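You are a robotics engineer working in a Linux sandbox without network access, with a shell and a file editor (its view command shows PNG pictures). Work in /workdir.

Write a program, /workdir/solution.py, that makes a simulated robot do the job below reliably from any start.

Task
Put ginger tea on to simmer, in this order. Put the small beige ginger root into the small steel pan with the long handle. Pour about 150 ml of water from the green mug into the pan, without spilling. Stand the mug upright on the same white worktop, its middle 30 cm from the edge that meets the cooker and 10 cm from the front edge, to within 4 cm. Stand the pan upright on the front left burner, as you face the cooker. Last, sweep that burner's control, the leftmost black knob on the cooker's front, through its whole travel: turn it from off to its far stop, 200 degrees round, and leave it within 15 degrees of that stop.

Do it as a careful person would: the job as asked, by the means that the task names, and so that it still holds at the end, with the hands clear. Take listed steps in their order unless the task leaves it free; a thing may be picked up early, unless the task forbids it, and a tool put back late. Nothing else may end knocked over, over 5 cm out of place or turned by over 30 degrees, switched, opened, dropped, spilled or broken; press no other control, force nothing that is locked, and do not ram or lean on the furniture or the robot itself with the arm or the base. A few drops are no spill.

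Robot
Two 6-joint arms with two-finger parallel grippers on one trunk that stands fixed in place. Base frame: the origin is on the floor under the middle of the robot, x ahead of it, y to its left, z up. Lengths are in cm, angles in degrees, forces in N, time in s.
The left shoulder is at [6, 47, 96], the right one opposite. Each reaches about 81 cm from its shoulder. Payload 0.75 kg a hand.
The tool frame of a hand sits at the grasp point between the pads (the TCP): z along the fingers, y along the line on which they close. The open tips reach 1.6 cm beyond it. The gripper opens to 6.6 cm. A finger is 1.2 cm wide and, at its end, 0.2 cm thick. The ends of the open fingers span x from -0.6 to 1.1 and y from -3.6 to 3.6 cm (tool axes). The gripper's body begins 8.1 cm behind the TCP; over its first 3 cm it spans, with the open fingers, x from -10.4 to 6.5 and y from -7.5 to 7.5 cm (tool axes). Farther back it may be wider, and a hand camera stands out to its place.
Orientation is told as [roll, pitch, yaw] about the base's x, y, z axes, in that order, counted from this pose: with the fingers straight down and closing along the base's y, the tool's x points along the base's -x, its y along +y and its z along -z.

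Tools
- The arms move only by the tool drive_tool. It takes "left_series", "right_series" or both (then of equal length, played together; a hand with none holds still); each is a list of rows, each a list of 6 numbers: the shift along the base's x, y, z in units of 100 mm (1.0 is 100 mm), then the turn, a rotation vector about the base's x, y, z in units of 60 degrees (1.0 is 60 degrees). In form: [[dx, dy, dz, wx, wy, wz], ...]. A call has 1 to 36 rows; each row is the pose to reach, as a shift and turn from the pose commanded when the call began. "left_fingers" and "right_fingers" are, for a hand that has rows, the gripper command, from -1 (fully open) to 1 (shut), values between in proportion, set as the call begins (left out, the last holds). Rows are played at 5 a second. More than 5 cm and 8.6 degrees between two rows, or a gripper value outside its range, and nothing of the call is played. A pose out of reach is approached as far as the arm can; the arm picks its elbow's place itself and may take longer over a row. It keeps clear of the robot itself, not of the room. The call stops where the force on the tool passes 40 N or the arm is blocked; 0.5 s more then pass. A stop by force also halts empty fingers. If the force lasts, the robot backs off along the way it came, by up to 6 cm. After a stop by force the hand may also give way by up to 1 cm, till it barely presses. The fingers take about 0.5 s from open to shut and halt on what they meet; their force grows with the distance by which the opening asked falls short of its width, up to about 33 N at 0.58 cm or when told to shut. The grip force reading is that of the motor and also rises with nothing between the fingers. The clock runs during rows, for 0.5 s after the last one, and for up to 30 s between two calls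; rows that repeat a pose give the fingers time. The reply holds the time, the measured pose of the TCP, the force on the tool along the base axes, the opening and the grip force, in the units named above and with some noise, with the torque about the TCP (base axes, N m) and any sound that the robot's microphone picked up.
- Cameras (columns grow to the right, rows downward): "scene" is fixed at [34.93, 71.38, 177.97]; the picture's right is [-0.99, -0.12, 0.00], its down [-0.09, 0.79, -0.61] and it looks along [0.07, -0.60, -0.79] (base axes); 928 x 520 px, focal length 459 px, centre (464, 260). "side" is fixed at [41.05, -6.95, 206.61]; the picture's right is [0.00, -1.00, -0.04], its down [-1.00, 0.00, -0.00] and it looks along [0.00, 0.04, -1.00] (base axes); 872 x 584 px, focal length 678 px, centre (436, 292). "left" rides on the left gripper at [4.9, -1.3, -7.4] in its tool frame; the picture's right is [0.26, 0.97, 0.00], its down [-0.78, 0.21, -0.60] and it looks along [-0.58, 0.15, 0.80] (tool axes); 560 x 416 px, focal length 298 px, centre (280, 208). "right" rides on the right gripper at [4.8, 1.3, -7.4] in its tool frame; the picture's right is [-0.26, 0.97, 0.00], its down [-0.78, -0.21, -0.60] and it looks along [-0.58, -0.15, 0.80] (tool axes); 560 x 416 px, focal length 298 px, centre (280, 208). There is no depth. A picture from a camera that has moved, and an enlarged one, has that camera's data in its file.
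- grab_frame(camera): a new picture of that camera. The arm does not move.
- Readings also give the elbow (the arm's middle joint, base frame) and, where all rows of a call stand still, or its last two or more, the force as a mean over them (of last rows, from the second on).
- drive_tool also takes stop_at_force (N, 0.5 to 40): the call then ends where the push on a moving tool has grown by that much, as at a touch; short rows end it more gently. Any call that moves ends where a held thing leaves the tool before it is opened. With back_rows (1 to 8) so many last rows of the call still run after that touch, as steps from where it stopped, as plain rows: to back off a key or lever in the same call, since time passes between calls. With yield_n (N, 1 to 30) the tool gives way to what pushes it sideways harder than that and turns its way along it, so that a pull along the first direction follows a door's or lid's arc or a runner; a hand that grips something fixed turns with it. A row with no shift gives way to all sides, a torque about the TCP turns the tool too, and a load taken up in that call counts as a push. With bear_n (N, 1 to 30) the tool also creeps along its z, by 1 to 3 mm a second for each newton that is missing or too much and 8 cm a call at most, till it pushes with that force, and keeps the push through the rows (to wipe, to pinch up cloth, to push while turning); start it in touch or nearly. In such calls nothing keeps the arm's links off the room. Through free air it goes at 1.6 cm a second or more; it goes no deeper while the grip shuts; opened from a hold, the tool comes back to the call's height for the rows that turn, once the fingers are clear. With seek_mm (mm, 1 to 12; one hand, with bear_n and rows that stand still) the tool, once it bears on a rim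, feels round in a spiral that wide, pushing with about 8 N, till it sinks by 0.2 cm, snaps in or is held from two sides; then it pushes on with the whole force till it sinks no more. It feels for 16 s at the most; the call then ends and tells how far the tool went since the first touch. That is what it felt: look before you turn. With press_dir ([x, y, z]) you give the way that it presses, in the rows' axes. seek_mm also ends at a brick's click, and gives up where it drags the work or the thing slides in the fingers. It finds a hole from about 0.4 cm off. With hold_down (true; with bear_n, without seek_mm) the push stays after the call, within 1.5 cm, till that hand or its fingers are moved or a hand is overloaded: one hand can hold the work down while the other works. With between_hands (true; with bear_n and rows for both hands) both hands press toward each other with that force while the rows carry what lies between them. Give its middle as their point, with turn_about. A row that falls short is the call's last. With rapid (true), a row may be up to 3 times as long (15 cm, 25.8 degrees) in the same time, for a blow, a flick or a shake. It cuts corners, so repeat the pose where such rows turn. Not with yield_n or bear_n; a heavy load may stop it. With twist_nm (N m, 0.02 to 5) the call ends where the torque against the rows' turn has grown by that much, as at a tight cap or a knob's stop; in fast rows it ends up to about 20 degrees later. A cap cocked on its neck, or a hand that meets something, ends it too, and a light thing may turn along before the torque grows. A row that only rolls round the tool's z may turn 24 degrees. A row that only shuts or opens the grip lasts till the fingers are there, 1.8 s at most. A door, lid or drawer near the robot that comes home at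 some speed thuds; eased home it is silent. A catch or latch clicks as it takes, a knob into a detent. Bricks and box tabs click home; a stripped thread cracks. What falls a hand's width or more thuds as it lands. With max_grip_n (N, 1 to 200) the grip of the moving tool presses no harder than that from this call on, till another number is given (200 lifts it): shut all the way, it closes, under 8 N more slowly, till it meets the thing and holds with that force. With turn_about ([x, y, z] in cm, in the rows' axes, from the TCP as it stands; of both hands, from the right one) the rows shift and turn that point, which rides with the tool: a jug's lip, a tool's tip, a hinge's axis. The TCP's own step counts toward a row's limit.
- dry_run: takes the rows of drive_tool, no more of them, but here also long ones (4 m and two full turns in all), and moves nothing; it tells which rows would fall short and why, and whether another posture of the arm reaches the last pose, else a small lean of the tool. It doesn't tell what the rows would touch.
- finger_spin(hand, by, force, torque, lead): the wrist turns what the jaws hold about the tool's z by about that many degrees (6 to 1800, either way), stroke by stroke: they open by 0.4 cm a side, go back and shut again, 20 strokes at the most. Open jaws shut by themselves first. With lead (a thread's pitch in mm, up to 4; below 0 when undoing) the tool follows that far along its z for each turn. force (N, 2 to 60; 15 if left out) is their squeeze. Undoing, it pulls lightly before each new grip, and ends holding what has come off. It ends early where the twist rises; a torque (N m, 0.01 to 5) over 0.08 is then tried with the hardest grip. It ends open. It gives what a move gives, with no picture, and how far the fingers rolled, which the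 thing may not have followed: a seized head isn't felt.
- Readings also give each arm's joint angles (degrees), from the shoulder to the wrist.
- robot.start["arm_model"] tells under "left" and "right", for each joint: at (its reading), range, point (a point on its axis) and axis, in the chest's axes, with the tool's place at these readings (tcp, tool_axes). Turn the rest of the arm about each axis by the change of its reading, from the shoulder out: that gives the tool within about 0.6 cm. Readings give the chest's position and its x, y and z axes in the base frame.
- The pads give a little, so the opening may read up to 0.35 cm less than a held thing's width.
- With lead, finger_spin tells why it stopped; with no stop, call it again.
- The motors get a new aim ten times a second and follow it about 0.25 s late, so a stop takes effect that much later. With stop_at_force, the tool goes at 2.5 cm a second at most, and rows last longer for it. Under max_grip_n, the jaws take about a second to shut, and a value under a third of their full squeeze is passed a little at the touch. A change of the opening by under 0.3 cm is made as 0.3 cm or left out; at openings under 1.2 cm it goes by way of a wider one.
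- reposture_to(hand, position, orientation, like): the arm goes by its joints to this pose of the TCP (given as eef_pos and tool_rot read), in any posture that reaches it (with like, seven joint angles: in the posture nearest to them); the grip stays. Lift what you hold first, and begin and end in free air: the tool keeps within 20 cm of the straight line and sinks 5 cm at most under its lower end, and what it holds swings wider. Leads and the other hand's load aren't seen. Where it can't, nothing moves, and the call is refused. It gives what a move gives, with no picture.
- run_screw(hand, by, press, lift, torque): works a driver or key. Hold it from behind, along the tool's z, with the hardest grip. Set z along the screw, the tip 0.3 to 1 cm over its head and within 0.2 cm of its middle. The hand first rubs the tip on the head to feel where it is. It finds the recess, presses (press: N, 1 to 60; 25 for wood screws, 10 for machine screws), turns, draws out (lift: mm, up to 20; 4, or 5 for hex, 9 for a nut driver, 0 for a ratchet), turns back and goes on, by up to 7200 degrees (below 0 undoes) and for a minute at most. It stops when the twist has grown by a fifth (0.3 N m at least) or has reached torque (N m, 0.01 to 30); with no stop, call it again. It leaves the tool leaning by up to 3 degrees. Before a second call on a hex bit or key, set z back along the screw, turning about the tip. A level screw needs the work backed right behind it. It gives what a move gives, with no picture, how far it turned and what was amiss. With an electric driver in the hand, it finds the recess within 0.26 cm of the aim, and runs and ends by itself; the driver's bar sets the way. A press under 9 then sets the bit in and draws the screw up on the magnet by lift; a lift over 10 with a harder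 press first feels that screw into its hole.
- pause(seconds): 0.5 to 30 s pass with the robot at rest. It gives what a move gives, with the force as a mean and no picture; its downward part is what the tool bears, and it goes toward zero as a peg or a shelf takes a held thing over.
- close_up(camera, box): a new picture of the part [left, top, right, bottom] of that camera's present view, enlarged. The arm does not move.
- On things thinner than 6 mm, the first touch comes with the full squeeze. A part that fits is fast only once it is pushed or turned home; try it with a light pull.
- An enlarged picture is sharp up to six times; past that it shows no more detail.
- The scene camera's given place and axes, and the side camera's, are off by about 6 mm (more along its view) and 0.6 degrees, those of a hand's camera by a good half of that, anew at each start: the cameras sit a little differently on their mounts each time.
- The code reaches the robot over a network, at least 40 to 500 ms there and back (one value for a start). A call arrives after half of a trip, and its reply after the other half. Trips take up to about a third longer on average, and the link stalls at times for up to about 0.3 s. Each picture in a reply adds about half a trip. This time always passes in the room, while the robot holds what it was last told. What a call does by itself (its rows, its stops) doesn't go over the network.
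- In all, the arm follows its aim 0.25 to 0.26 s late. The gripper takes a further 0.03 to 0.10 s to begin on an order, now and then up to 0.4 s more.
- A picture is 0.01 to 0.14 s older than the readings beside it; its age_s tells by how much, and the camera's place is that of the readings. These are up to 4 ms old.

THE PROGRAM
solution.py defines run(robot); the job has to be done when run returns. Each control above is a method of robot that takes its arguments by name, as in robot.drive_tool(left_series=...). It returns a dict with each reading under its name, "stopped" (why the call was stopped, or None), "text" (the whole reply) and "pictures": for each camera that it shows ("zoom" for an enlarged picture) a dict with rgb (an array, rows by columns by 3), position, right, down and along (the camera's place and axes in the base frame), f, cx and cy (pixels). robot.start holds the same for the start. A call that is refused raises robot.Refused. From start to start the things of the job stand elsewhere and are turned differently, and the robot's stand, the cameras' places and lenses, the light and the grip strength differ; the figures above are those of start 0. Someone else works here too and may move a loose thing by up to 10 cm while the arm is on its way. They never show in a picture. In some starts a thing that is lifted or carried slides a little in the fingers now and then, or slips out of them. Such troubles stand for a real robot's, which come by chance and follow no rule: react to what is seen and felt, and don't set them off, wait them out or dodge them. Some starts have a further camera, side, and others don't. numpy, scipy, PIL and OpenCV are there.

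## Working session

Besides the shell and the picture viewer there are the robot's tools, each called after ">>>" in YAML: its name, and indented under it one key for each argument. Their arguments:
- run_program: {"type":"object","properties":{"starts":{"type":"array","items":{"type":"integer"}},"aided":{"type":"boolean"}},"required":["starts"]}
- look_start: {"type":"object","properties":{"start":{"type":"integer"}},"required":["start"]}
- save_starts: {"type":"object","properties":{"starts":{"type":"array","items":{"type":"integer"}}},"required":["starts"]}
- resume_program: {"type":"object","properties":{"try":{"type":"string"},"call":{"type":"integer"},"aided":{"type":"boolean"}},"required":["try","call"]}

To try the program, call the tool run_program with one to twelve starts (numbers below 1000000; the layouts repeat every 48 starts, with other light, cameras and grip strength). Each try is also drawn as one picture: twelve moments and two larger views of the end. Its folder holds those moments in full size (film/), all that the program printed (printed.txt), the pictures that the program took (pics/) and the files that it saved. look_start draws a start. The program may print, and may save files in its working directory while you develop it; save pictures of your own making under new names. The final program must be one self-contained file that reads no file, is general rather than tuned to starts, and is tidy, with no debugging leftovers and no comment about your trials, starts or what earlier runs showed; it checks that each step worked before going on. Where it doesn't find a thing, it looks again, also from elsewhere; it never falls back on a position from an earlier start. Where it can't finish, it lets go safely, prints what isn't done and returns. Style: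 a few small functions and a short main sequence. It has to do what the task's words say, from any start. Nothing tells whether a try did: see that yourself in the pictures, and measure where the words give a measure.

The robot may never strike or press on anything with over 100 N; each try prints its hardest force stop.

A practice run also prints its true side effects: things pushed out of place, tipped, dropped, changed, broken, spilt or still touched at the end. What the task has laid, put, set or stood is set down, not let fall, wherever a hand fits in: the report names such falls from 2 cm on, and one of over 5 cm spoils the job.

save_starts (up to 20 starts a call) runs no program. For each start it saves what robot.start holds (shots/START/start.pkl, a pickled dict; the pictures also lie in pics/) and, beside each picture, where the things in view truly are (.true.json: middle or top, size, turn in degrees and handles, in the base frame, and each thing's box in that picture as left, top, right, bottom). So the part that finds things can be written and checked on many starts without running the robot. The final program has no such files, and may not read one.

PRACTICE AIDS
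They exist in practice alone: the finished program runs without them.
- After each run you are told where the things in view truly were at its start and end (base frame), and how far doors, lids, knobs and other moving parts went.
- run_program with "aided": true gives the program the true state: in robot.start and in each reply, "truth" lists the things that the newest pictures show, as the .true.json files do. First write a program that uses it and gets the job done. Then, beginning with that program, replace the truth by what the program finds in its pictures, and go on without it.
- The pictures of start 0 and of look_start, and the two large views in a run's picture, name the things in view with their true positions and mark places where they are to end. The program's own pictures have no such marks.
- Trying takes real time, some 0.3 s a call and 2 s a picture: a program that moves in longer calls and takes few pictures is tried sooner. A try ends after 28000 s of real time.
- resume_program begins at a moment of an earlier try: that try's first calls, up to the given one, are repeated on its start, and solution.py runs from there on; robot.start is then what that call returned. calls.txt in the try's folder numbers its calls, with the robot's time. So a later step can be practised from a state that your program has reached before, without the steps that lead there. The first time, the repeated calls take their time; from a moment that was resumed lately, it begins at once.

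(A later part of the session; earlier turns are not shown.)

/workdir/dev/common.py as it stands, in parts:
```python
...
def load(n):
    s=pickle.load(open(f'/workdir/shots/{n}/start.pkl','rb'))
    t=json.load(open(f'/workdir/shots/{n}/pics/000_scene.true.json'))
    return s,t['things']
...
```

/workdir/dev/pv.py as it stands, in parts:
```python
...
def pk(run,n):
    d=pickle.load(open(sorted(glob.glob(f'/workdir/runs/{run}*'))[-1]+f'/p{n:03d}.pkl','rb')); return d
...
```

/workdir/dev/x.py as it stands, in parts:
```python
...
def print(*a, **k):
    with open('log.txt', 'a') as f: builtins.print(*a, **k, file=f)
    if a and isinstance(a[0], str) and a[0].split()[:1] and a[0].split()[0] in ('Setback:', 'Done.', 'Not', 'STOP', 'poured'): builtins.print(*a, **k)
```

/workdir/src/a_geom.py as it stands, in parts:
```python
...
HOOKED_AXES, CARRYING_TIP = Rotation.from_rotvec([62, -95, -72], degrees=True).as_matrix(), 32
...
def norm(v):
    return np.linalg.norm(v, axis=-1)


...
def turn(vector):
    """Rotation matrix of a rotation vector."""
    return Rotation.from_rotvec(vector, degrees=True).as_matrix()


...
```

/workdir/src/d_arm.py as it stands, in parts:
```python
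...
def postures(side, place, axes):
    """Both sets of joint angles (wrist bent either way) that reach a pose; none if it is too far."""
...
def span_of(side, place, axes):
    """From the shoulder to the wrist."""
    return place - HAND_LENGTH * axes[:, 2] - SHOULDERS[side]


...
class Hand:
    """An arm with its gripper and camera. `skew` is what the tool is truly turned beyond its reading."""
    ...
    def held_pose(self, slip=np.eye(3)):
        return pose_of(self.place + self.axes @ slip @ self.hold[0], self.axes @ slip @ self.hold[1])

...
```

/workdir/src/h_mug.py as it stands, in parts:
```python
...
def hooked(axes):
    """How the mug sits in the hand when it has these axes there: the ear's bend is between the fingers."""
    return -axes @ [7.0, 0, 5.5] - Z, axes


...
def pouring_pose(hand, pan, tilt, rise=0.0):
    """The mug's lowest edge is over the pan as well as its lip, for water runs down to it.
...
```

>>> run_program:
  starts: [145,147,144,146,150,169]
  aided: true

```text
start 145: the program ran to its end; ended at 372 s after 228 calls; force stops 2, the hardest at 41 N; side effects: none; picture: runs/075_start145/film.png
truly, at the start (base frame, cm): ginger root middle [33.5, -2.9, 92.4], turned 70.0 degrees; milk pan middle [51.9, 1.9, 96.3], turned -125.0 degrees; mug middle [38.4, 12.9, 96.1], turned 150.0 degrees; left worktop top [44.0, 23.0, 91.4], turned -90.0 degrees; front left ring top [46.5, -26.5, 94.6], turned -90.0 degrees; front left knob middle [26.8, -22.9, 85.3], turned to 0.0 degrees (shut 0.0, open 200.0); back right knob middle [26.8, -60.0, 85.3], turned to 0.0 degrees (shut 0.0, open 200.0); back left knob middle [26.8, -34.0, 85.3], turned to 0.0 degrees (shut 0.0, open 200.0); burner cap middle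 [46.5, -67.5, 92.7], turned -90.0 degrees; burner cap middle [46.5, -26.5, 92.7], turned -90.0 degrees; right hob grate middle [58.2, -64.6, 92.7], turned -90.0 degrees; front right knob middle [26.8, -71.1, 85.3], turned to 0.0 degrees (shut 0.0, open 200.0); left hob grate middle [58.2, -29.4, 92.7], turned -90.0 degrees; orange middle [64.9, 29.8, 98.0], turned -54.0 degrees; orange middle [70.2, 35.9, 99.2], turned -110.0 degrees
truly, at the end (base frame, cm): ginger root middle [45.9, -24.2, 96.2], turned 148.0 degrees; milk pan middle [41.5, -30.8, 99.5], turned -121.0 degrees; mug middle [40.6, 21.0, 96.1], turned 153.0 degrees; left worktop top [44.0, 23.0, 91.4], turned -90.0 degrees; front left ring top [46.5, -26.5, 94.6], turned -90.0 degrees; front left knob middle [26.8, -22.9, 85.3], turned to 200.0 degrees (shut 0.0, open 200.0); back right knob middle [26.8, -60.0, 85.3], turned to 0.0 degrees (shut 0.0, open 200.0); back left knob middle [26.8, -34.0, 85.3], turned to 0.0 degrees (shut 0.0, open 200.0); burner cap middle [46.5, -67.5, 92.7], turned -90.0 degrees; burner cap middle [46.5, -26.5, 92.7], turned -90.0 degrees; front right knob middle [26.8, -71.1, 85.3], turned to 0.0 degrees (shut 0.0, open 200.0); right hob grate middle [58.2, -64.6, 92.7], turned -90.0 degrees; left hob grate middle [58.2, -29.3, 92.7], turned -90.0 degrees; orange middle [64.9, 29.8, 98.0], turned -54.0 degrees
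truly, parts that move: front left knob turns from 0 (shut) to 200 (open) degrees: 0 at the start, 0 to 200 on the way, 200 at the end; back right knob turns from 0 (shut) to 200 (open) degrees: 0 at the start, 0 to 0 on the way, 0 at the end; back left knob turns from 0 (shut) to 200 (open) degrees: 0 at the start, 0 to 0 on the way, 0 at the end; front right knob turns from 0 (shut) to 200 (open) degrees: 0 at the start, 0 to 0 on the way, 0 at the end; utensil drawer slides from 0 (shut) to 400 (open) mm: 0 at the start, 0 to 0 on the way, 0 at the end; oven door turns from 0 (shut) to 88 (open) degrees: -0 at the start, -0 to -0 on the way, -0 at the end
poured 134.69578502266248
STOP stopped in row 1 (right hand): the force on the tool passed its limit at 41
STOP stopped in row 1 (right hand): the force on the tool passed its limit at 40
Done.

start 147: the program ran to its end; ended at 368 s after 227 calls; force stops 0; side effects: none; picture: runs/075_start147/film.png
truly, at the start (base frame, cm): ginger root middle [39.0, 11.7, 92.4], turned -78.0 degrees; milk pan middle [56.9, 16.9, 96.3], turned -125.0 degrees; mug middle [43.4, 27.9, 96.1], turned 150.0 degrees; left worktop top [49.0, 38.0, 91.4], turned -90.0 degrees; front left ring top [51.5, -11.5, 94.6], turned -90.0 degrees; front left knob middle [31.8, -7.9, 85.3], turned to 0.0 degrees (shut 0.0, open 200.0); back right knob middle [31.8, -45.0, 85.3], turned to 0.0 degrees (shut 0.0, open 200.0); front right knob middle [31.8, -56.1, 85.3], turned to 0.0 degrees (shut 0.0, open 200.0); burner cap middle [51.5, -52.5, 92.7], turned -90.0 degrees; right hob grate middle [63.2, -49.6, 92.7], turned -90.0 degrees; back left knob middle [31.8, -19.0, 85.3], turned to 0.0 degrees (shut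 0.0, open 200.0)
truly, at the end (base frame, cm): ginger root middle [52.9, -9.8, 96.1], turned -30.0 degrees; milk pan middle [47.9, -16.8, 99.5], turned -128.0 degrees; mug middle [45.9, 37.0, 96.1], turned 157.0 degrees; left worktop top [49.0, 38.0, 91.4], turned -90.0 degrees; front left ring top [51.5, -11.5, 94.6], turned -90.0 degrees; front left knob middle [31.8, -7.9, 85.3], turned to 200.0 degrees (shut 0.0, open 200.0); back right knob middle [31.8, -45.0, 85.3], turned to 0.0 degrees (shut 0.0, open 200.0); front right knob middle [31.8, -56.1, 85.3], turned to 0.0 degrees (shut 0.0, open 200.0); burner cap middle [51.5, -52.5, 92.7], turned -90.0 degrees; right hob grate middle [63.2, -49.6, 92.7], turned -90.0 degrees; back left knob middle [31.8, -19.0, 85.3], turned to 0.0 degrees (shut 0.0, open 200.0)
truly, parts that move: front left knob turns from 0 (shut) to 200 (open) degrees: 0 at the start, 0 to 200 on the way, 200 at the end; back right knob turns from 0 (shut) to 200 (open) degrees: 0 at the start, 0 to 0 on the way, 0 at the end; front right knob turns from 0 (shut) to 200 (open) degrees: 0 at the start, 0 to 0 on the way, 0 at the end; back left knob turns from 0 (shut) to 200 (open) degrees: 0 at the start, 0 to 0 on the way, 0 at the end; utensil drawer slides from 0 (shut) to 400 (open) mm: 0 at the start, 0 to 0 on the way, 0 at the end; oven door turns from 0 (shut) to 88 (open) degrees: -0 at the start, -0 to -0 on the way, -0 at the end
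poured 160.67282927703312
Done.

start 144: the program ran to its end; ended at 442 s after 277 calls; force stops 1, the hardest at 40 N; side effects: spilled 19 ml or g; something was spilt; ginger root was let fall 4 cm into its place; picture: runs/075_start144/film.png
truly, at the start (base frame, cm): ginger root middle [43.6, 0.8, 92.4], turned -80.0 degrees; milk pan middle [61.9, 1.8, 96.3], turned -125.0 degrees; mug middle [48.5, 12.9, 96.1], turned 150.0 degrees; left worktop top [54.0, 23.0, 91.4], turned -90.0 degrees; front left ring top [56.5, -26.5, 94.6], turned -90.0 degrees; front left knob middle [36.8, -22.9, 85.3], turned to 0.0 degrees (shut 0.0, open 200.0); back left knob middle [36.8, -34.0, 85.3], turned to 0.0 degrees (shut 0.0, open 200.0); burner cap middle [56.5, -26.5, 92.7], turned -90.0 degrees
truly, at the end (base frame, cm): ginger root middle [59.1, -27.6, 96.1], turned 17.0 degrees; milk pan middle [51.2, -31.8, 99.5], turned -130.0 degrees; mug middle [50.3, 21.7, 96.1], turned 156.0 degrees; left worktop top [54.0, 23.0, 91.4], turned -90.0 degrees; front left ring top [56.5, -26.5, 94.6], turned -90.0 degrees; front left knob middle [36.8, -22.9, 85.3], turned to 200.0 degrees (shut 0.0, open 200.0); back right knob middle [36.8, -60.0, 85.3], turned to 0.0 degrees (shut 0.0, open 200.0); back left knob middle [36.8, -34.0, 85.3], turned to 0.0 degrees (shut 0.0, open 200.0); front right knob middle [36.8, -71.1, 85.3], turned to 0.0 degrees (shut 0.0, open 200.0); burner cap middle [56.5, -67.5, 92.7], turned -90.0 degrees; burner cap middle [56.5, -26.5, 92.7], turned -90.0 degrees
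truly, parts that move: front left knob turns from 0 (shut) to 200 (open) degrees: 0 at the start, 0 to 200 on the way, 200 at the end; back left knob turns from 0 (shut) to 200 (open) degrees: 0 at the start, 0 to 0 on the way, 0 at the end; back right knob turns from 0 (shut) to 200 (open) degrees: 0 at the start, 0 to 0 on the way, 0 at the end; front right knob turns from 0 (shut) to 200 (open) degrees: 0 at the start, 0 to 0 on the way, 0 at the end; utensil drawer slides from 0 (shut) to 400 (open) mm: 0 at the start, 0 to 0 on the way, 0 at the end; oven door turns from 0 (shut) to 88 (open) degrees: -0 at the start, -0 to -0 on the way, -0 at the end
STOP stopped in row 15 (left hand): the force on the tool passed its limit at 40
poured 160.67282927703312
Done.

start 146: the program ran to its end; ended at 359 s after 226 calls; force stops 0; side effects: ginger root was let fall 3 cm into its place; picture: runs/075_start146/film.png
truly, at the start (base frame, cm): ginger root middle [38.5, -6.6, 92.4], turned 97.0 degrees; milk pan middle [56.9, -3.2, 96.3], turned -125.0 degrees; mug middle [43.5, 7.9, 96.1], turned 150.0 degrees; left worktop top [49.0, 18.0, 91.4], turned -90.0 degrees; front left ring top [51.5, -31.5, 94.6], turned -90.0 degrees; front left knob middle [31.8, -27.9, 85.3], turned to 0.0 degrees (shut 0.0, open 200.0); burner cap middle [51.5, -31.5, 92.7], turned -90.0 degrees; back left knob middle [31.8, -39.0, 85.3], turned to 0.0 degrees (shut 0.0, open 200.0)
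truly, at the end (base frame, cm): ginger root middle [53.6, -30.2, 96.1], turned 127.0 degrees; milk pan middle [47.6, -36.6, 99.5], turned -129.0 degrees; mug middle [45.4, 15.7, 96.1], turned 164.0 degrees; left worktop top [49.0, 18.0, 91.4], turned -90.0 degrees; front left ring top [51.5, -31.5, 94.6], turned -90.0 degrees; front left knob middle [31.8, -27.9, 85.3], turned to 200.0 degrees (shut 0.0, open 200.0); back left knob middle [31.8, -39.0, 85.3], turned to 0.0 degrees (shut 0.0, open 200.0); back right knob middle [31.8, -65.0, 85.3], turned to 0.0 degrees (shut 0.0, open 200.0); burner cap middle [51.5, -31.5, 92.7], turned -90.0 degrees; burner cap middle [51.5, -72.5, 92.7], turned -90.0 degrees; front right knob middle [31.8, -76.1, 85.3], turned to 0.0 degrees (shut 0.0, open 200.0); left hob grate middle [63.1, -34.4, 92.7], turned -90.0 degrees
truly, parts that move: front left knob turns from 0 (shut) to 200 (open) degrees: 0 at the start, 0 to 200 on the way, 200 at the end; back left knob turns from 0 (shut) to 200 (open) degrees: 0 at the start, 0 to 0 on the way, 0 at the end; back right knob turns from 0 (shut) to 200 (open) degrees: 0 at the start, 0 to 0 on the way, 0 at the end; front right knob turns from 0 (shut) to 200 (open) degrees: 0 at the start, 0 to 0 on the way, 0 at the end; utensil drawer slides from 0 (shut) to 400 (open) mm: 0 at the start, 0 to 0 on the way, 0 at the end; oven door turns from 0 (shut) to 88 (open) degrees: -0 at the start, -0 to -0 on the way, -0 at the end
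poured 137.5821232731481
Done.

start 150: the program ran to its end; ended at 415 s after 302 calls; force stops 1, the hardest at 40 N; side effects: ginger root was let fall 2 cm into its place; picture: runs/075_start150/film.png
truly, at the start (base frame, cm): ginger root middle [34.6, -10.2, 92.4], turned 92.0 degrees; milk pan middle [51.9, -8.1, 96.3], turned -125.0 degrees; mug middle [38.4, 2.9, 96.1], turned 150.0 degrees; left worktop top [44.0, 13.0, 91.4], turned -90.0 degrees; front left ring top [46.5, -36.5, 94.6], turned -90.0 degrees; front left knob middle [26.8, -32.9, 85.3], turned to 0.0 degrees (shut 0.0, open 200.0); burner cap middle [46.5, -36.5, 92.7], turned -90.0 degrees; pink gerbera middle [71.2, -11.4, 115.6], turned -90.0 degrees; back left knob middle [26.8, -44.0, 85.3], turned to 0.0 degrees (shut 0.0, open 200.0); pink gerbera middle [71.4, -6.2, 115.3], turned -90.0 degrees
truly, at the end (base frame, cm): ginger root middle [47.4, -35.9, 96.1], turned 128.0 degrees; milk pan middle [42.5, -41.9, 99.5], turned -125.0 degrees; mug middle [40.7, 11.7, 96.1], turned 147.0 degrees; left worktop top [44.0, 13.0, 91.4], turned -90.0 degrees; front left ring top [46.6, -36.4, 94.6], turned -90.0 degrees; front left knob middle [26.8, -32.9, 85.3], turned to 200.0 degrees (shut 0.0, open 200.0); back left knob middle [26.8, -44.0, 85.3], turned to 0.0 degrees (shut 0.0, open 200.0); burner cap middle [46.5, -36.5, 92.7], turned -90.0 degrees; left hob grate middle [58.2, -39.3, 92.7], turned -90.0 degrees; back right knob middle [26.8, -70.0, 85.3], turned to 0.0 degrees (shut 0.0, open 200.0); burner cap middle [46.5, -77.5, 92.7], turned -90.0 degrees
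truly, parts that move: front left knob turns from 0 (shut) to 200 (open) degrees: 0 at the start, 0 to 200 on the way, 200 at the end; back left knob turns from 0 (shut) to 200 (open) degrees: 0 at the start, 0 to 0 on the way, 0 at the end; back right knob turns from 0 (shut) to 200 (open) degrees: 0 at the start, 0 to 0 on the way, 0 at the end; utensil drawer slides from 0 (shut) to 400 (open) mm: 0 at the start, 0 to 0 on the way, 0 at the end; front right knob turns from 0 (shut) to 200 (open) degrees: 0 at the start, 0 to 0 on the way, 0 at the end; oven door turns from 0 (shut) to 88 (open) degrees: -0 at the start, -0 to -0 on the way, -0 at the end
poured 134.6957850226625
STOP stopped in row 2 (right hand): the force on the tool passed its limit at 40
Setback: the pan isn't between the fingers
Done.

start 169: the program ran to its end; ended at 370 s after 233 calls; force stops 0; side effects: ginger root was let fall 3 cm into its place; picture: runs/075_start169/film.png
truly, at the start (base frame, cm): ginger root middle [43.6, 1.6, 92.4], turned -80.0 degrees; milk pan middle [61.9, 1.9, 96.3], turned -125.0 degrees; mug middle [48.4, 12.9, 96.1], turned 150.0 degrees; left worktop top [54.0, 23.0, 91.4], turned -90.0 degrees; front left ring top [56.5, -26.5, 94.6], turned -90.0 degrees; front left knob middle [36.8, -22.9, 85.3], turned to 0.0 degrees (shut 0.0, open 200.0); back left knob middle [36.8, -34.0, 85.3], turned to 0.0 degrees (shut 0.0, open 200.0); back right knob middle [36.8, -60.0, 85.3], turned to 0.0 degrees (shut 0.0, open 200.0); front right knob middle [36.8, -71.1, 85.3], turned to 0.0 degrees (shut 0.0, open 200.0); burner cap middle [56.5, -26.5, 92.7], turned -90.0 degrees; burner cap middle [56.5, -67.5, 92.7], turned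 -90.0 degrees
truly, at the end (base frame, cm): ginger root middle [55.8, -27.6, 96.1], turned -37.0 degrees; milk pan middle [51.0, -32.8, 99.5], turned -126.0 degrees; mug middle [51.3, 21.6, 96.1], turned 159.0 degrees; left worktop top [54.0, 23.0, 91.4], turned -90.0 degrees; front left ring top [56.5, -26.5, 94.6], turned -90.0 degrees; front left knob middle [36.8, -22.9, 85.3], turned to 200.0 degrees (shut 0.0, open 200.0); back left knob middle [36.8, -34.0, 85.3], turned to 0.0 degrees (shut 0.0, open 200.0); back right knob middle [36.8, -60.0, 85.3], turned to 0.0 degrees (shut 0.0, open 200.0); front right knob middle [36.8, -71.1, 85.3], turned to 0.0 degrees (shut 0.0, open 200.0); burner cap middle [56.5, -26.5, 92.7], turned -90.0 degrees; burner cap middle [56.5, -67.5, 92.7], turned -90.0 degrees
truly, parts that move: front left knob turns from 0 (shut) to 200 (open) degrees: 0 at the start, 0 to 200 on the way, 200 at the end; back left knob turns from 0 (shut) to 200 (open) degrees: 0 at the start, 0 to 0 on the way, 0 at the end; back right knob turns from 0 (shut) to 200 (open) degrees: 0 at the start, 0 to 0 on the way, 0 at the end; front right knob turns from 0 (shut) to 200 (open) degrees: 0 at the start, 0 to 0 on the way, 0 at the end; utensil drawer slides from 0 (shut) to 400 (open) mm: 0 at the start, 0 to 0 on the way, 0 at the end; oven door turns from 0 (shut) to 88 (open) degrees: -0 at the start, -0 to -0 on the way, -0 at the end
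poured 154.90015277606187
STOP stopped in row 4 (right hand): the held thing left the tool; the commanded 
Done.
```

```bash
cd /workdir; cut -c1-230 runs/075_start144/log.txt | sed -n 1,60p; grep -n "" runs/075_start144/calls.txt | sed -n 55,135p | cut -c1-150
```

```text
corner [(array([42.1 , -8.91]), 0.92), (array([40.84, -9.31]), 0.84)] [-2.78  0.68 -0.24]
locate [('ginger', array([ 44.25,   0.76,  91.4 , 100.83]), 0.62), ('mug', array([ 50.71,  11.88,  91.4 , 149.5 ]), 0.53), ('pan', array([  67.45,    7.46,   91.4 , -125.27]), 0.58)]
inspect ginger [ 43.01   0.46  92.03 102.38] 0.65 [-2.73  0.7   0.22]
near [ 43.01   0.56  92.05 101.52] 0.64 [-1.96  1.66  0.14]
at ginger [-0.08  0.06  0.13] [ 4.1 -4.6  5.7] [-0.29 -0.   -0.96]
touched [-0.15 -0.01 -0.68] [ 12.  -13.9  12.5]
gripped [ 0.06  0.05 -0.68] 2.43
inspect pan [  66.37    7.62   91.78 -125.27] 0.57 [-2.34  0.02  1.17]
release [0.   0.   6.41] [ 0.04 -0.05  0.35] dip 38
inspect pan [  66.27    7.54   92.04 -125.27] 0.65 [-2.88  0.46  0.32]
ginger area 8.303631334582983
inspect mug [ 49.86  11.35  91.04 149.41] 0.57 [-2.81  0.75 -0.78]
water [ 49.79  11.38  91.23 149.36] 0.4 depth 3.55 0.44 ml 206
inspect mug [ 49.81  11.36  91.23 149.5 ] 0.46 [-2.78  0.74 -0.54]
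water [ 49.74  11.4   91.48 149.36] 0.4 depth 3.75 0.45 ml 198
inspect mug [ 49.75  11.4   91.32 149.36] 0.44 [-2.87  0.83 -0.34]
water [ 49.7   11.43  91.49 149.24] 0.38 depth 3.83 0.44 ml 195
inspect pan [  66.69    7.6    92.6  -125.47] 0.6 [-0.59 -0.34 -1.06]
near [ 50.38  12.25  92.45 149.45  -0.07   0.05] 0.6 [ 2.52  1.2  -0.92]
near [ 50.38  12.24  92.38 149.53  -0.16   0.07] 0.56 [ 3.    1.38 -0.18]
 t 108.2 l [ 57.5    0.1  114.57] [  79.5  -85.3 -141.4] F [-20.  15.  -7.] w 0.64 21.4 q [  35.   33.    0.   62.   99.   27. -105.] 
handle 0.1 0.64 watch 0.44 tilt 10.7 slid [0. 4. 5.] pan [ 1.3  0.6 -0.6] ('true', 12, 106.9) err [-0.4 -0.4 -0.6] edge [-1.7 -3.4 15.3]
handle 0.1 0.65 watch 0.64 tilt 36.9 slid [0. 4. 5.] pan [-0.1 -0.2 -0. ] ('true', 38, 100.8) err [-0.3 -0.1 -0.4] edge [ 0.1 -3.4  9.7]
handle 0.1 0.65 watch 0.65 tilt 38.4 slid [0. 4. 5.] pan [-0. -0. -0.] ('true', 39, 98.8) err [-0.3 -0.  -0.4] edge [ 0.5 -3.5  7.8]
handle 0.1 0.65 watch 0.75 tilt 52.2 slid [0. 5. 6.] pan [-0.   0.1  0.3] ('true', 54, 98.3) err [-0.3 -0.  -0.5] edge [ 0.8 -3.9  7.4]
 t 134.0 l [ 64.31   6.16 111.99] [-118.3  -32.6   58.8] F [-2.  1.  2.] w 0.61 20.9 q [  31.   44.    0.   65.  158.   45. -104.] 
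handle 0.1 0.65 watch 0.52 tilt 71.6 slid [0. 5. 6.] pan [-0.1  0.   0.2] ('true', 73, 98.5) err [-0.3  0.2 -0.5] edge [ 1.2 -5.   7.7]
aimed 71.4
STOP stopped in row 15 (left hand): the force on the tool passed its limit at 40
handle 0.1 0.64 watch 0.44 tilt 23.1 slid [0. 5. 6.] pan [-0.  -0.  -0.4] ('true', 25, 96.9) err [-0.3 -0.2 -0.2] edge [ 0.3 -2.4  5.5]
over [-0.13  0.    1.12] [-17.2   2.   -2.1]
further [ 0.   -0.01  0.23] [-6.3  1.2  3.4]
 t 159.7 l [44.48 21.82 97.22] [  46.2  -65.1 -160.2] F [-6.  1.  3.] w 0.58 20.8 q [   9.   31.    0.   91.   69.   91. -142.] 
[-0.76 -0.74  0.69] ('true', 21, 91.1)
rolled [-0.05 -0.05 -0.02] ('true', 3, 91.3)
inspect mug [ 51.79  20.5   91.15 155.75] 0.49 [-2.87  0.61 -0.87]
water [ 51.75  20.51  91.29 155.86] 0.38 depth 8.23 0.11 ml 26
inspect mug [ 51.75  20.44  91.3  156.  ] 0.44 [-2.85  0.76 -0.52]
water [ 51.68  20.47  91.51 155.81] 0.37 depth 7.93 0.11 ml 38
inspect mug [ 51.7   20.65  91.29 155.86] 0.47 [-3.29  1.13 -0.71]
water [ 51.64  20.65  91.44 155.66] 0.4 depth 7.6 0.14 ml 50
poured 160.67282927703312
burner [ 14.75 -17.75   0.2 ] [0.67] [ 1.61 -0.33  0.65]
inspect pan [  66.26    4.25   91.92 -163.98] 0.51 [ 1.57  0.22 -0.17]
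inspect pan [  65.27    4.39   92.32 -163.87] 0.65 [ 1.21 -1.78 -0.82]
near t 213.9 r [ 41.03  -2.7  104.75] [ 60.6   0.8 -73.2] F [ -7. -10.  -1.] w 6.59 0.0 q [ 65.  17.   0.  89. -64.  45. 175.] 
handle [-0.05  0.58 -0.06] 0.57 [-0.57  0.56 -0.89]
at handle [ 0.03 -0.02 -0.  ] [-11.3 -16.7   0.9]
grip t 226.6 r [50.5   0.81 99.92] [ 63.3   0.7 -74.8] F [ -7. -14.   1.] w 2.27 20.7 q [ 58.  35.   0.  71. -67.  40. 174.] 
('true', 1, 91.3)
lifted t 235.8 r [ 43.38  -0.22 112.53] [ 70.2  -1.3 -74.7] F [  4.   4. -13.] w 2.11 21.3 q [ 65.  21.   0.  74. -68.  51. 169.] 
('true', 11, 100.3)
over [-0.02  0.07  1.65] [-4.2  0.8  2.3]
further [ 0.22 -0.08  0.46] [-0.5 -1.7 11. ]
down ('true', 1, 94.3)
off burner [ 2.88 -0.3   0.62] 0.51
off burner [0.07 0.4  0.63] 0.61
knob [ 1.59 -0.03 -0.44] 0.98 angle -0.1 0.93 ('true', 0.0)
knob [0.09 0.06 0.18] 0.98 angle 0.0 0.91 ('true', 0.0)
at [-1.72  0.25  0.86] [-8.5 -6.2  1.9]
55:55 78.3 s reposture_to
56:56 79.5 s drive_tool
57:57 79.7 s grab_frame
58:58 83.2 s reposture_to
59:59 85.0 s drive_tool
60:60 86.2 s drive_tool
61:61 86.5 s grab_frame
62:62 88.6 s drive_tool
63:63 89.7 s drive_tool
64:64 90.8 s drive_tool
65:65 92.0 s drive_tool
66:66 92.2 s grab_frame
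67:67 94.3 s drive_tool
68:68 95.6 s drive_tool
69:69 97.7 s drive_tool
70:70 100.2 s drive_tool
71:71 103.2 s drive_tool
72:72 105.0 s drive_tool
73:73 108.2 s drive_tool
74:74 108.5 s grab_frame
75:75 108.8 s close_up
76:76 110.7 s close_up
77:77 113.3 s drive_tool
78:78 113.5 s grab_frame
79:79 114.1 s close_up
80:80 115.7 s close_up
81:81 117.2 s drive_tool
82:82 117.4 s grab_frame
83:83 117.8 s close_up
84:84 119.4 s close_up
85:85 123.9 s drive_tool
86:86 124.1 s grab_frame
87:87 124.6 s close_up
88:88 126.2 s close_up
89:89 131.2 s drive_tool
90:90 134.0 s pause
91:91 134.2 s grab_frame
92:92 134.6 s close_up
93:93 136.3 s close_up
94:94 140.2 s drive_tool
95:95 140.4 s grab_frame
96:96 140.8 s close_up
97:97 143.6 s close_up
98:98 148.0 s drive_tool
99:99 150.6 s drive_tool
100:100 152.1 s drive_tool
101:101 153.3 s drive_tool
102:102 156.2 s drive_tool
103:103 157.9 s drive_tool
104:104 159.7 s drive_tool
105:105 159.9 s close_up
106:106 161.8 s drive_tool
107:107 162.0 s close_up
108:108 163.8 s drive_tool
109:109 166.0 s drive_tool
110:110 167.5 s drive_tool
111:111 169.3 s drive_tool
112:112 171.9 s reposture_to
113:113 173.2 s drive_tool
114:114 173.4 s grab_frame
115:115 174.9 s close_up
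116:116 176.7 s reposture_to
117:117 177.8 s drive_tool
118:118 178.1 s grab_frame
119:119 179.4 s close_up
120:120 181.2 s reposture_to
121:121 182.3 s drive_tool
122:122 182.5 s grab_frame
123:123 184.0 s close_up
124:124 187.0 s reposture_to
125:125 188.1 s drive_tool
126:126 189.9 s reposture_to
127:127 191.1 s drive_tool
128:128 193.0 s reposture_to
129:129 194.2 s drive_tool
130:130 194.4 s grab_frame
131:131 196.6 s reposture_to
132:132 197.8 s drive_tool
133:133 198.9 s drive_tool
134:134 200.1 s drive_tool
135:135 200.3 s grab_frame
```

```bash
cd /workdir; python3 - <<'EOF'
import pickle,glob
import numpy as np
for n in (74,78,82,86,91,95):
    e=pickle.load(open(f'runs/075_start144/p{n:03d}.pkl','rb')); s=e['state']
    print(n,s['t'],s['left_eef_pos'],s['left_tool_rot'],s['left_wrist_force'],s['left_joint angles'])
EOF
cat dev/t6.py; python3 dev/t6.py 075_start144 86-97
```

```text
74 108.2 [57.5, 0.1, 114.57] [79.5, -85.3, -141.4] [-19.6, 14.8, -7.1] [34.8, 33.3, 0.0, 62.3, 98.9, 27.4, -105.1]
78 113.3 [61.1, 1.97, 112.51] [-118.9, -68.3, 60.0] [-4.8, 2.0, 0.3] [32.7, 39.1, 0.0, 63.5, 132.1, 33.4, -113.5]
82 117.2 [61.36, 1.85, 110.66] [-118.0, -67.3, 57.8] [-8.4, 3.8, -1.2] [32.3, 41.1, 0.0, 63.6, 132.8, 36.0, -113.6]
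86 123.9 [62.77, 3.76, 111.43] [-118.3, -51.9, 58.3] [-3.3, 1.8, 0.9] [31.2, 42.5, 0.0, 64.0, 144.3, 40.6, -109.6]
91 134.0 [64.31, 6.16, 111.99] [-118.3, -32.6, 58.8] [-2.3, 1.2, 2.1] [30.8, 43.6, 0.0, 65.0, 158.3, 45.1, -103.5]
95 140.2 [60.32, 0.8, 106.61] [-81.4, -80.0, 20.5] [-2.1, 1.1, 0.4] [32.7, 40.8, 0.0, 64.1, 112.9, 30.9, -107.2]
from pv import *
import sys, re
ims=[]; run=None
for a in sys.argv[1:]:
    if not re.fullmatch(r'\d+(-\d+)?',a): run=a; continue
    lo,hi=int(a.split('-')[0]),int(a.split('-')[-1])
    for n in range(lo,hi+1):
        try: d=pk(run,n)
        except FileNotFoundError: continue
        im=(255*(np.asarray(d['pic']['rgb'])/255)**.7).astype(np.uint8)
        im=im[::-1,::-1].copy() if im.shape[:2]==(416,560) else cv2.resize(im,None,fx=416/im.shape[0],fy=416/im.shape[0],interpolation=cv2.INTER_AREA)
        if im.shape[1]>560: k=(im.shape[1]-560)//2; im=im[:,k:k+560].copy()
        cv2.putText(im,run[4:]+' %d'%n,(4,16),0,.6,(255,255,0),2); ims.append(im)
paste(ims,'/workdir/dev/a.png',1700)
```

View /workdir/dev/a.png

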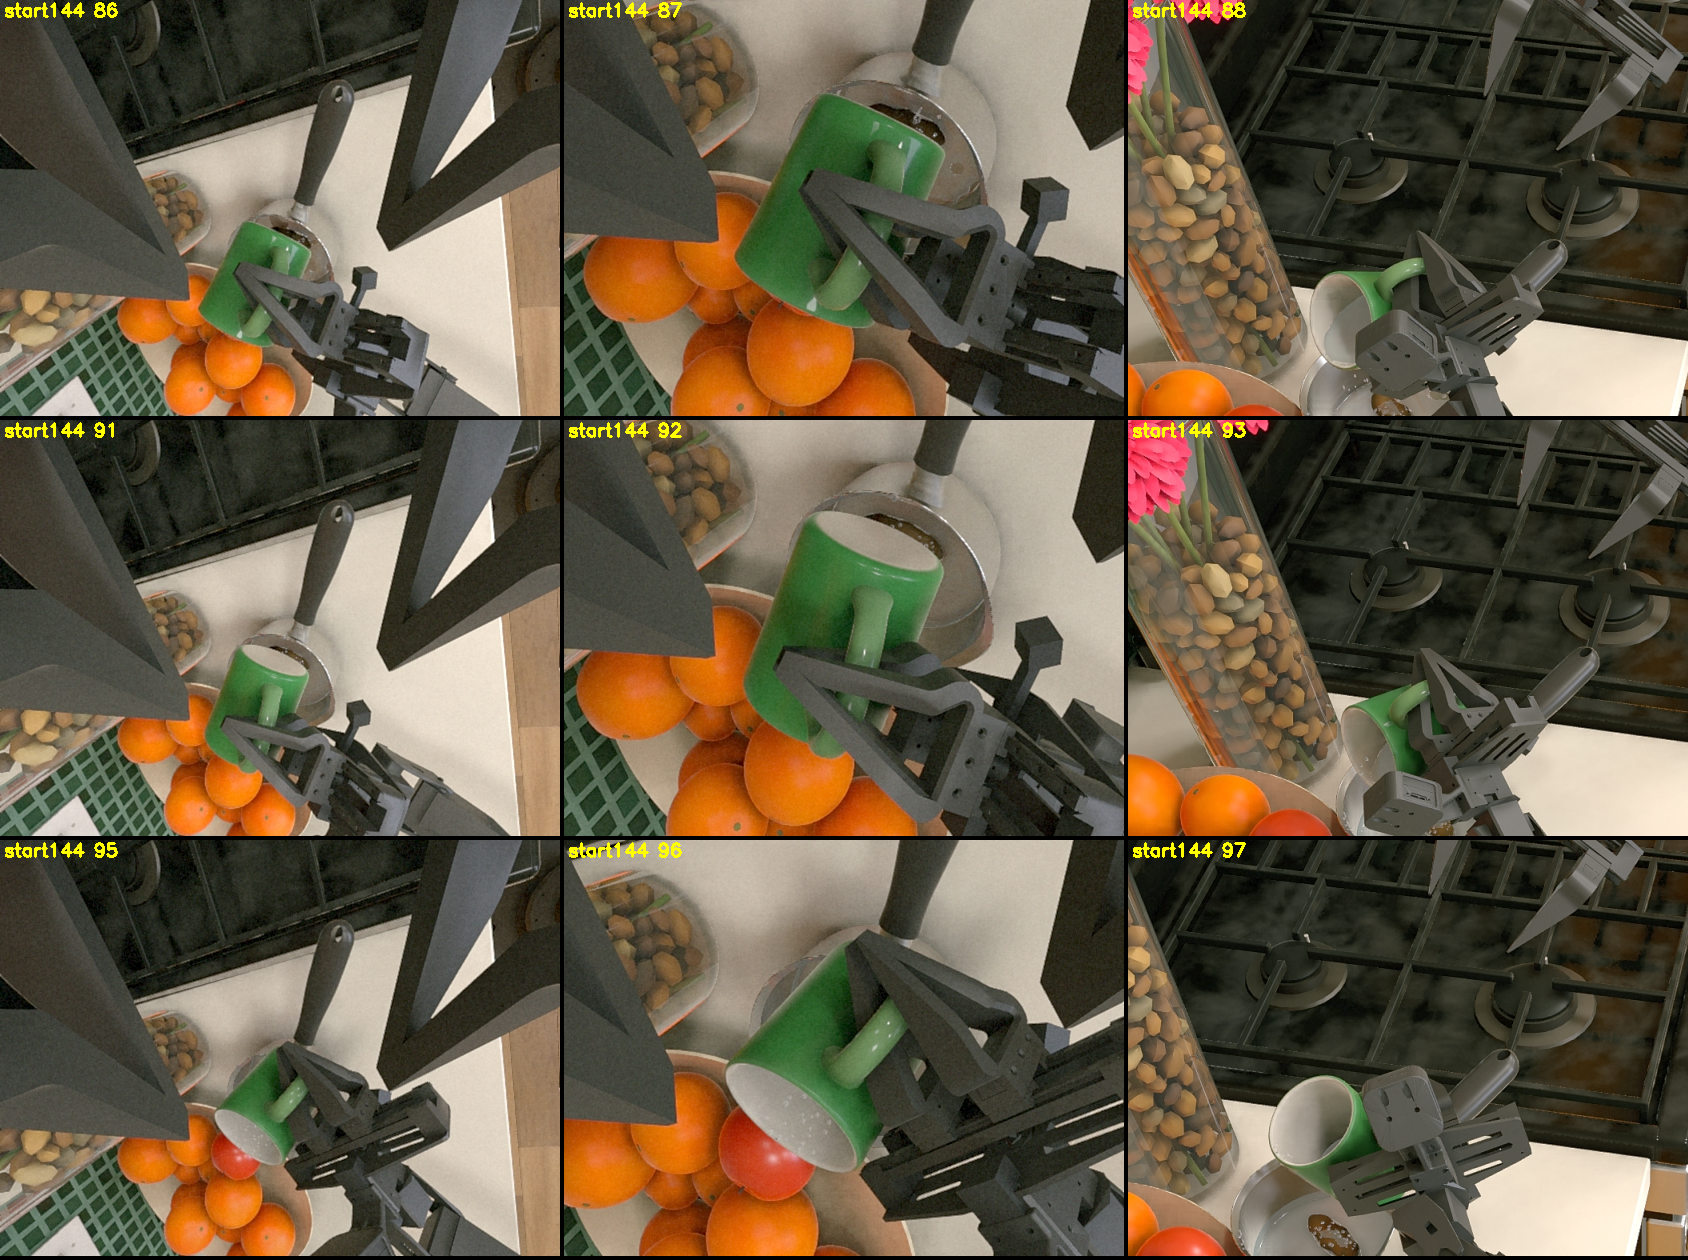

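```bash
cd /workdir/dev; cat pv.py | head -40; cat > t39.py <<'EOF'
from pv import *
np.set_printoptions(precision=1, suppress=True, linewidth=200)
e=pk('075_start144',91); s=e['state']
h=Hand(None,'left',dict(s)); h.skew=turn([3,1.38,-0.18])
h.hold=hooked(turn([0,5,6])@HOOKED_AXES)
print(h.held_pose(), h.place)
pan=np.array([66.69+0.6+1.2,7.6+.9+.4,92.6,-125,0,0])
p,a=pouring_pose(h,pan,71.4); pan[:3]+=h.place-p
print(pan)
last=71.4
for t in np.linspace(71.6,20,15):
    p,a=pouring_pose(h,pan,t,min(4,max(last-t,0)/8))
    print(round(t),p,postures('left',p,a@h.skew.T)[0], norm(span_of('left',p,a@h.skew.T)).round(1))
EOF
python3 t39.py; python3 - <<'EOF'
import pickle
e=pickle.load(open('/workdir/runs/075_start144/p095.pkl','rb')); print(e['state'].keys()); print(e['state'].get('stopped'))
EOF
grep -h "STOP.*left hand" ../runs/0[4-7]*/log.txt | cut -c1-40 | sort | uniq -c
```

```text
import sys; sys.path.insert(0,'/workdir/dev')
from common import *
import common
for f in sorted(glob.glob('/workdir/src/[a-y]_*.py')): exec(compile(open(f).read(),f,'exec'))
def draw(view,model,pose,im=None,col=(255,0,255),k=1,gamma=1):
    if im is None: im=cv2.resize((255*(view.rgb/255)**gamma).astype(np.uint8),None,fx=k,fy=k,interpolation=cv2.INTER_CUBIC)
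    for e in placed_edges(view,model,pose):
        px=view.project(e.points)
        for p,s in zip(px,e.seen&view.shows(px)):
            if s: cv2.circle(im,tuple(np.round((p*k-0.5)*16).astype(int)),24,col,-1,cv2.LINE_AA,4)
    return im
def crop(im,view,P,r,k=1,size=None):
    u,v=view.project(np.asarray(P,float))*k; s=int(r*view.scale(np.asarray(P,float))*k)
    out=cv2.getRectSubPix(im,(2*s,2*s),(float(u),float(v)))
    return cv2.resize(out,(size,size),interpolation=cv2.INTER_AREA) if size else out
def handview(d,h,doubt=3.0):
    v=View(d['pic']); p,R=tool(d,h); v.hide_fingers(p,R,d['state'][h+'_grip_width'])
    E=squaring_turn(v,doubt); v.rotate(E,p); return v,E,p,R
def truemug(t): return np.r_[np.array(t['centre'][:2])-1.9*az(t['yaw'])[:2],t['foot_top_z'][0],t['yaw'],0,0]
def truepan(t): return np.r_[np.array(t['handles'][0][:2])-16.0*az(t['yaw'])[:2],t['foot_top_z'][0],t['yaw'],0,0]
def pk(run,n):
    d=pickle.load(open(sorted(glob.glob(f'/workdir/runs/{run}*'))[-1]+f'/p{n:03d}.pkl','rb')); return d
def hv(d,h,skew=None,level=True):
    v=View(d['pic']); p,R=tool(d,h); v.hide_fingers(p,R,d['state'][h+'_grip_width'])
    sk=d['skew'] if skew is None else skew
    E=R@sk@R.T
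    if level: E=squaring_turn(v,3.0)
    v.rotate(E,p); return v,R.T@E@R,p,R
def tr(d,name): return th(d['state']['truth'],name)
[  64.4    2.7  103.7 -146.   -60.1   38.5] [ 64.3   6.2 112. ]
[  67.8    8.    92.5 -125.     0.     0. ]
72 [ 64.3   6.2 112. ] [  30.5   43.6    0.    65.1  157.1   45.5 -102. ] 54.0
68 [ 63.8   5.8 112.5] [  30.6   42.7    0.    65.1  154.5   44.3 -103.2] 54.0
64 [ 63.4   5.3 113. ] [  30.8   41.7    0.    65.1  151.8   42.9 -104.2] 54.0
61 [ 62.9   4.8 113.5] [  31.    40.8    0.    65.   149.    41.6 -105.2] 54.0
57 [ 62.4   4.4 113.9] [  31.2   40.     0.    64.9  146.    40.2 -105.9] 54.1
53 [ 62.    4.  114.2] [  31.4   39.2    0.    64.8  143.    38.9 -106.5] 54.1
49 [ 61.6   3.6 114.5] [  31.6   38.4    0.    64.7  139.8   37.5 -107. ] 54.1
46 [ 61.2   3.2 114.8] [  31.8   37.7    0.    64.5  136.4   36.2 -107.2] 54.2
42 [ 60.8   2.8 115. ] [  32.    37.     0.    64.3  132.9   34.9 -107.3] 54.2
38 [ 60.4   2.5 115. ] [  32.3   36.4    0.    64.1  129.3   33.7 -107.3] 54.3
35 [ 60.1   2.1 114.6] [  32.5   36.3    0.    63.9  126.1   32.8 -107.7] 54.3
31 [ 59.9   1.8 114.3] [  32.7   36.1    0.    63.8  122.8   31.9 -108.1] 54.3
27 [ 59.6   1.3 113.8] [  33.2   36.     0.    63.8  119.7   30.9 -108.6] 54.3
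24 [ 59.2   0.9 113.3] [  33.7   35.7    0.    63.9  116.5   29.7 -109.1] 54.3
20 [ 58.7   0.5 112.8] [  34.2   35.4    0.    64.1  113.3   28.6 -109.4] 54.3
dict_keys(['stopped', 't', 'left_eef_pos', 'left_tool_rot', 'left_wrist_force', 'left_ft_torque', 'left_grip_width', 'left_gripper_force', 'left_joint angles', 'left_elbow', 'right_eef_pos', 'right_tool_rot', 'right_wrist_force', 'right_ft_torque', 'right_grip_width', 'right_gripper_force', 'right_joint angles', 'right_elbow', 'chest position', 'chest axes', 'truth', "right joints allow a turn about the tool's z of", "left joints allow a turn about the tool's z of", 'taken', '1.08 times; it has an f, cx and cy of its own', '1.78 times; it has an f, cx and cy of its own', 'left_mean force', 'right_mean force', '4.12 times; it has an f, cx and cy of its own', '3.59 times; it has an f, cx and cy of its own', '3.20 times; it has an f, cx and cy of its own', '1.44 times; it has an f, cx and cy of its own', '2.83 times; it has an f, cx and cy of its own', '1.69 times; it has an f, cx and cy of its own', '2.84 times; it has an f, cx and cy of its own', '1.81 times; it has an f, cx and cy of its own', '2.89 times; it has an f, cx and cy of its own', '1.87 times; it has an f, cx and cy of its own', '1.92 times; it has an f, cx and cy of its own', '2.78 times; it has an f, cx and cy of its own', 'stops so far', 'stopped in row 15 (left hand)'])
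None
      2 STOP stopped in row 15 (left hand): the 
      2 STOP stopped in row 2 (left hand): the f
      5 STOP stopped in row 3 (left hand): the f
      1 STOP stopped in row 4 (left hand): the h
      1 STOP stopped in row 5 (left hand): the f
      4 STOP stopped in row 6 (left hand): the f
      4 STOP stopped in row 6 (left hand): the h
      3 STOP stopped in row 7 (left hand): the f
      1 STOP stopped in row 8 (left hand): the h
      1 STOP stopped in row 9 (left hand): the f
      1 handle 0.1 0.65 STOP stopped in row 6 (l
```

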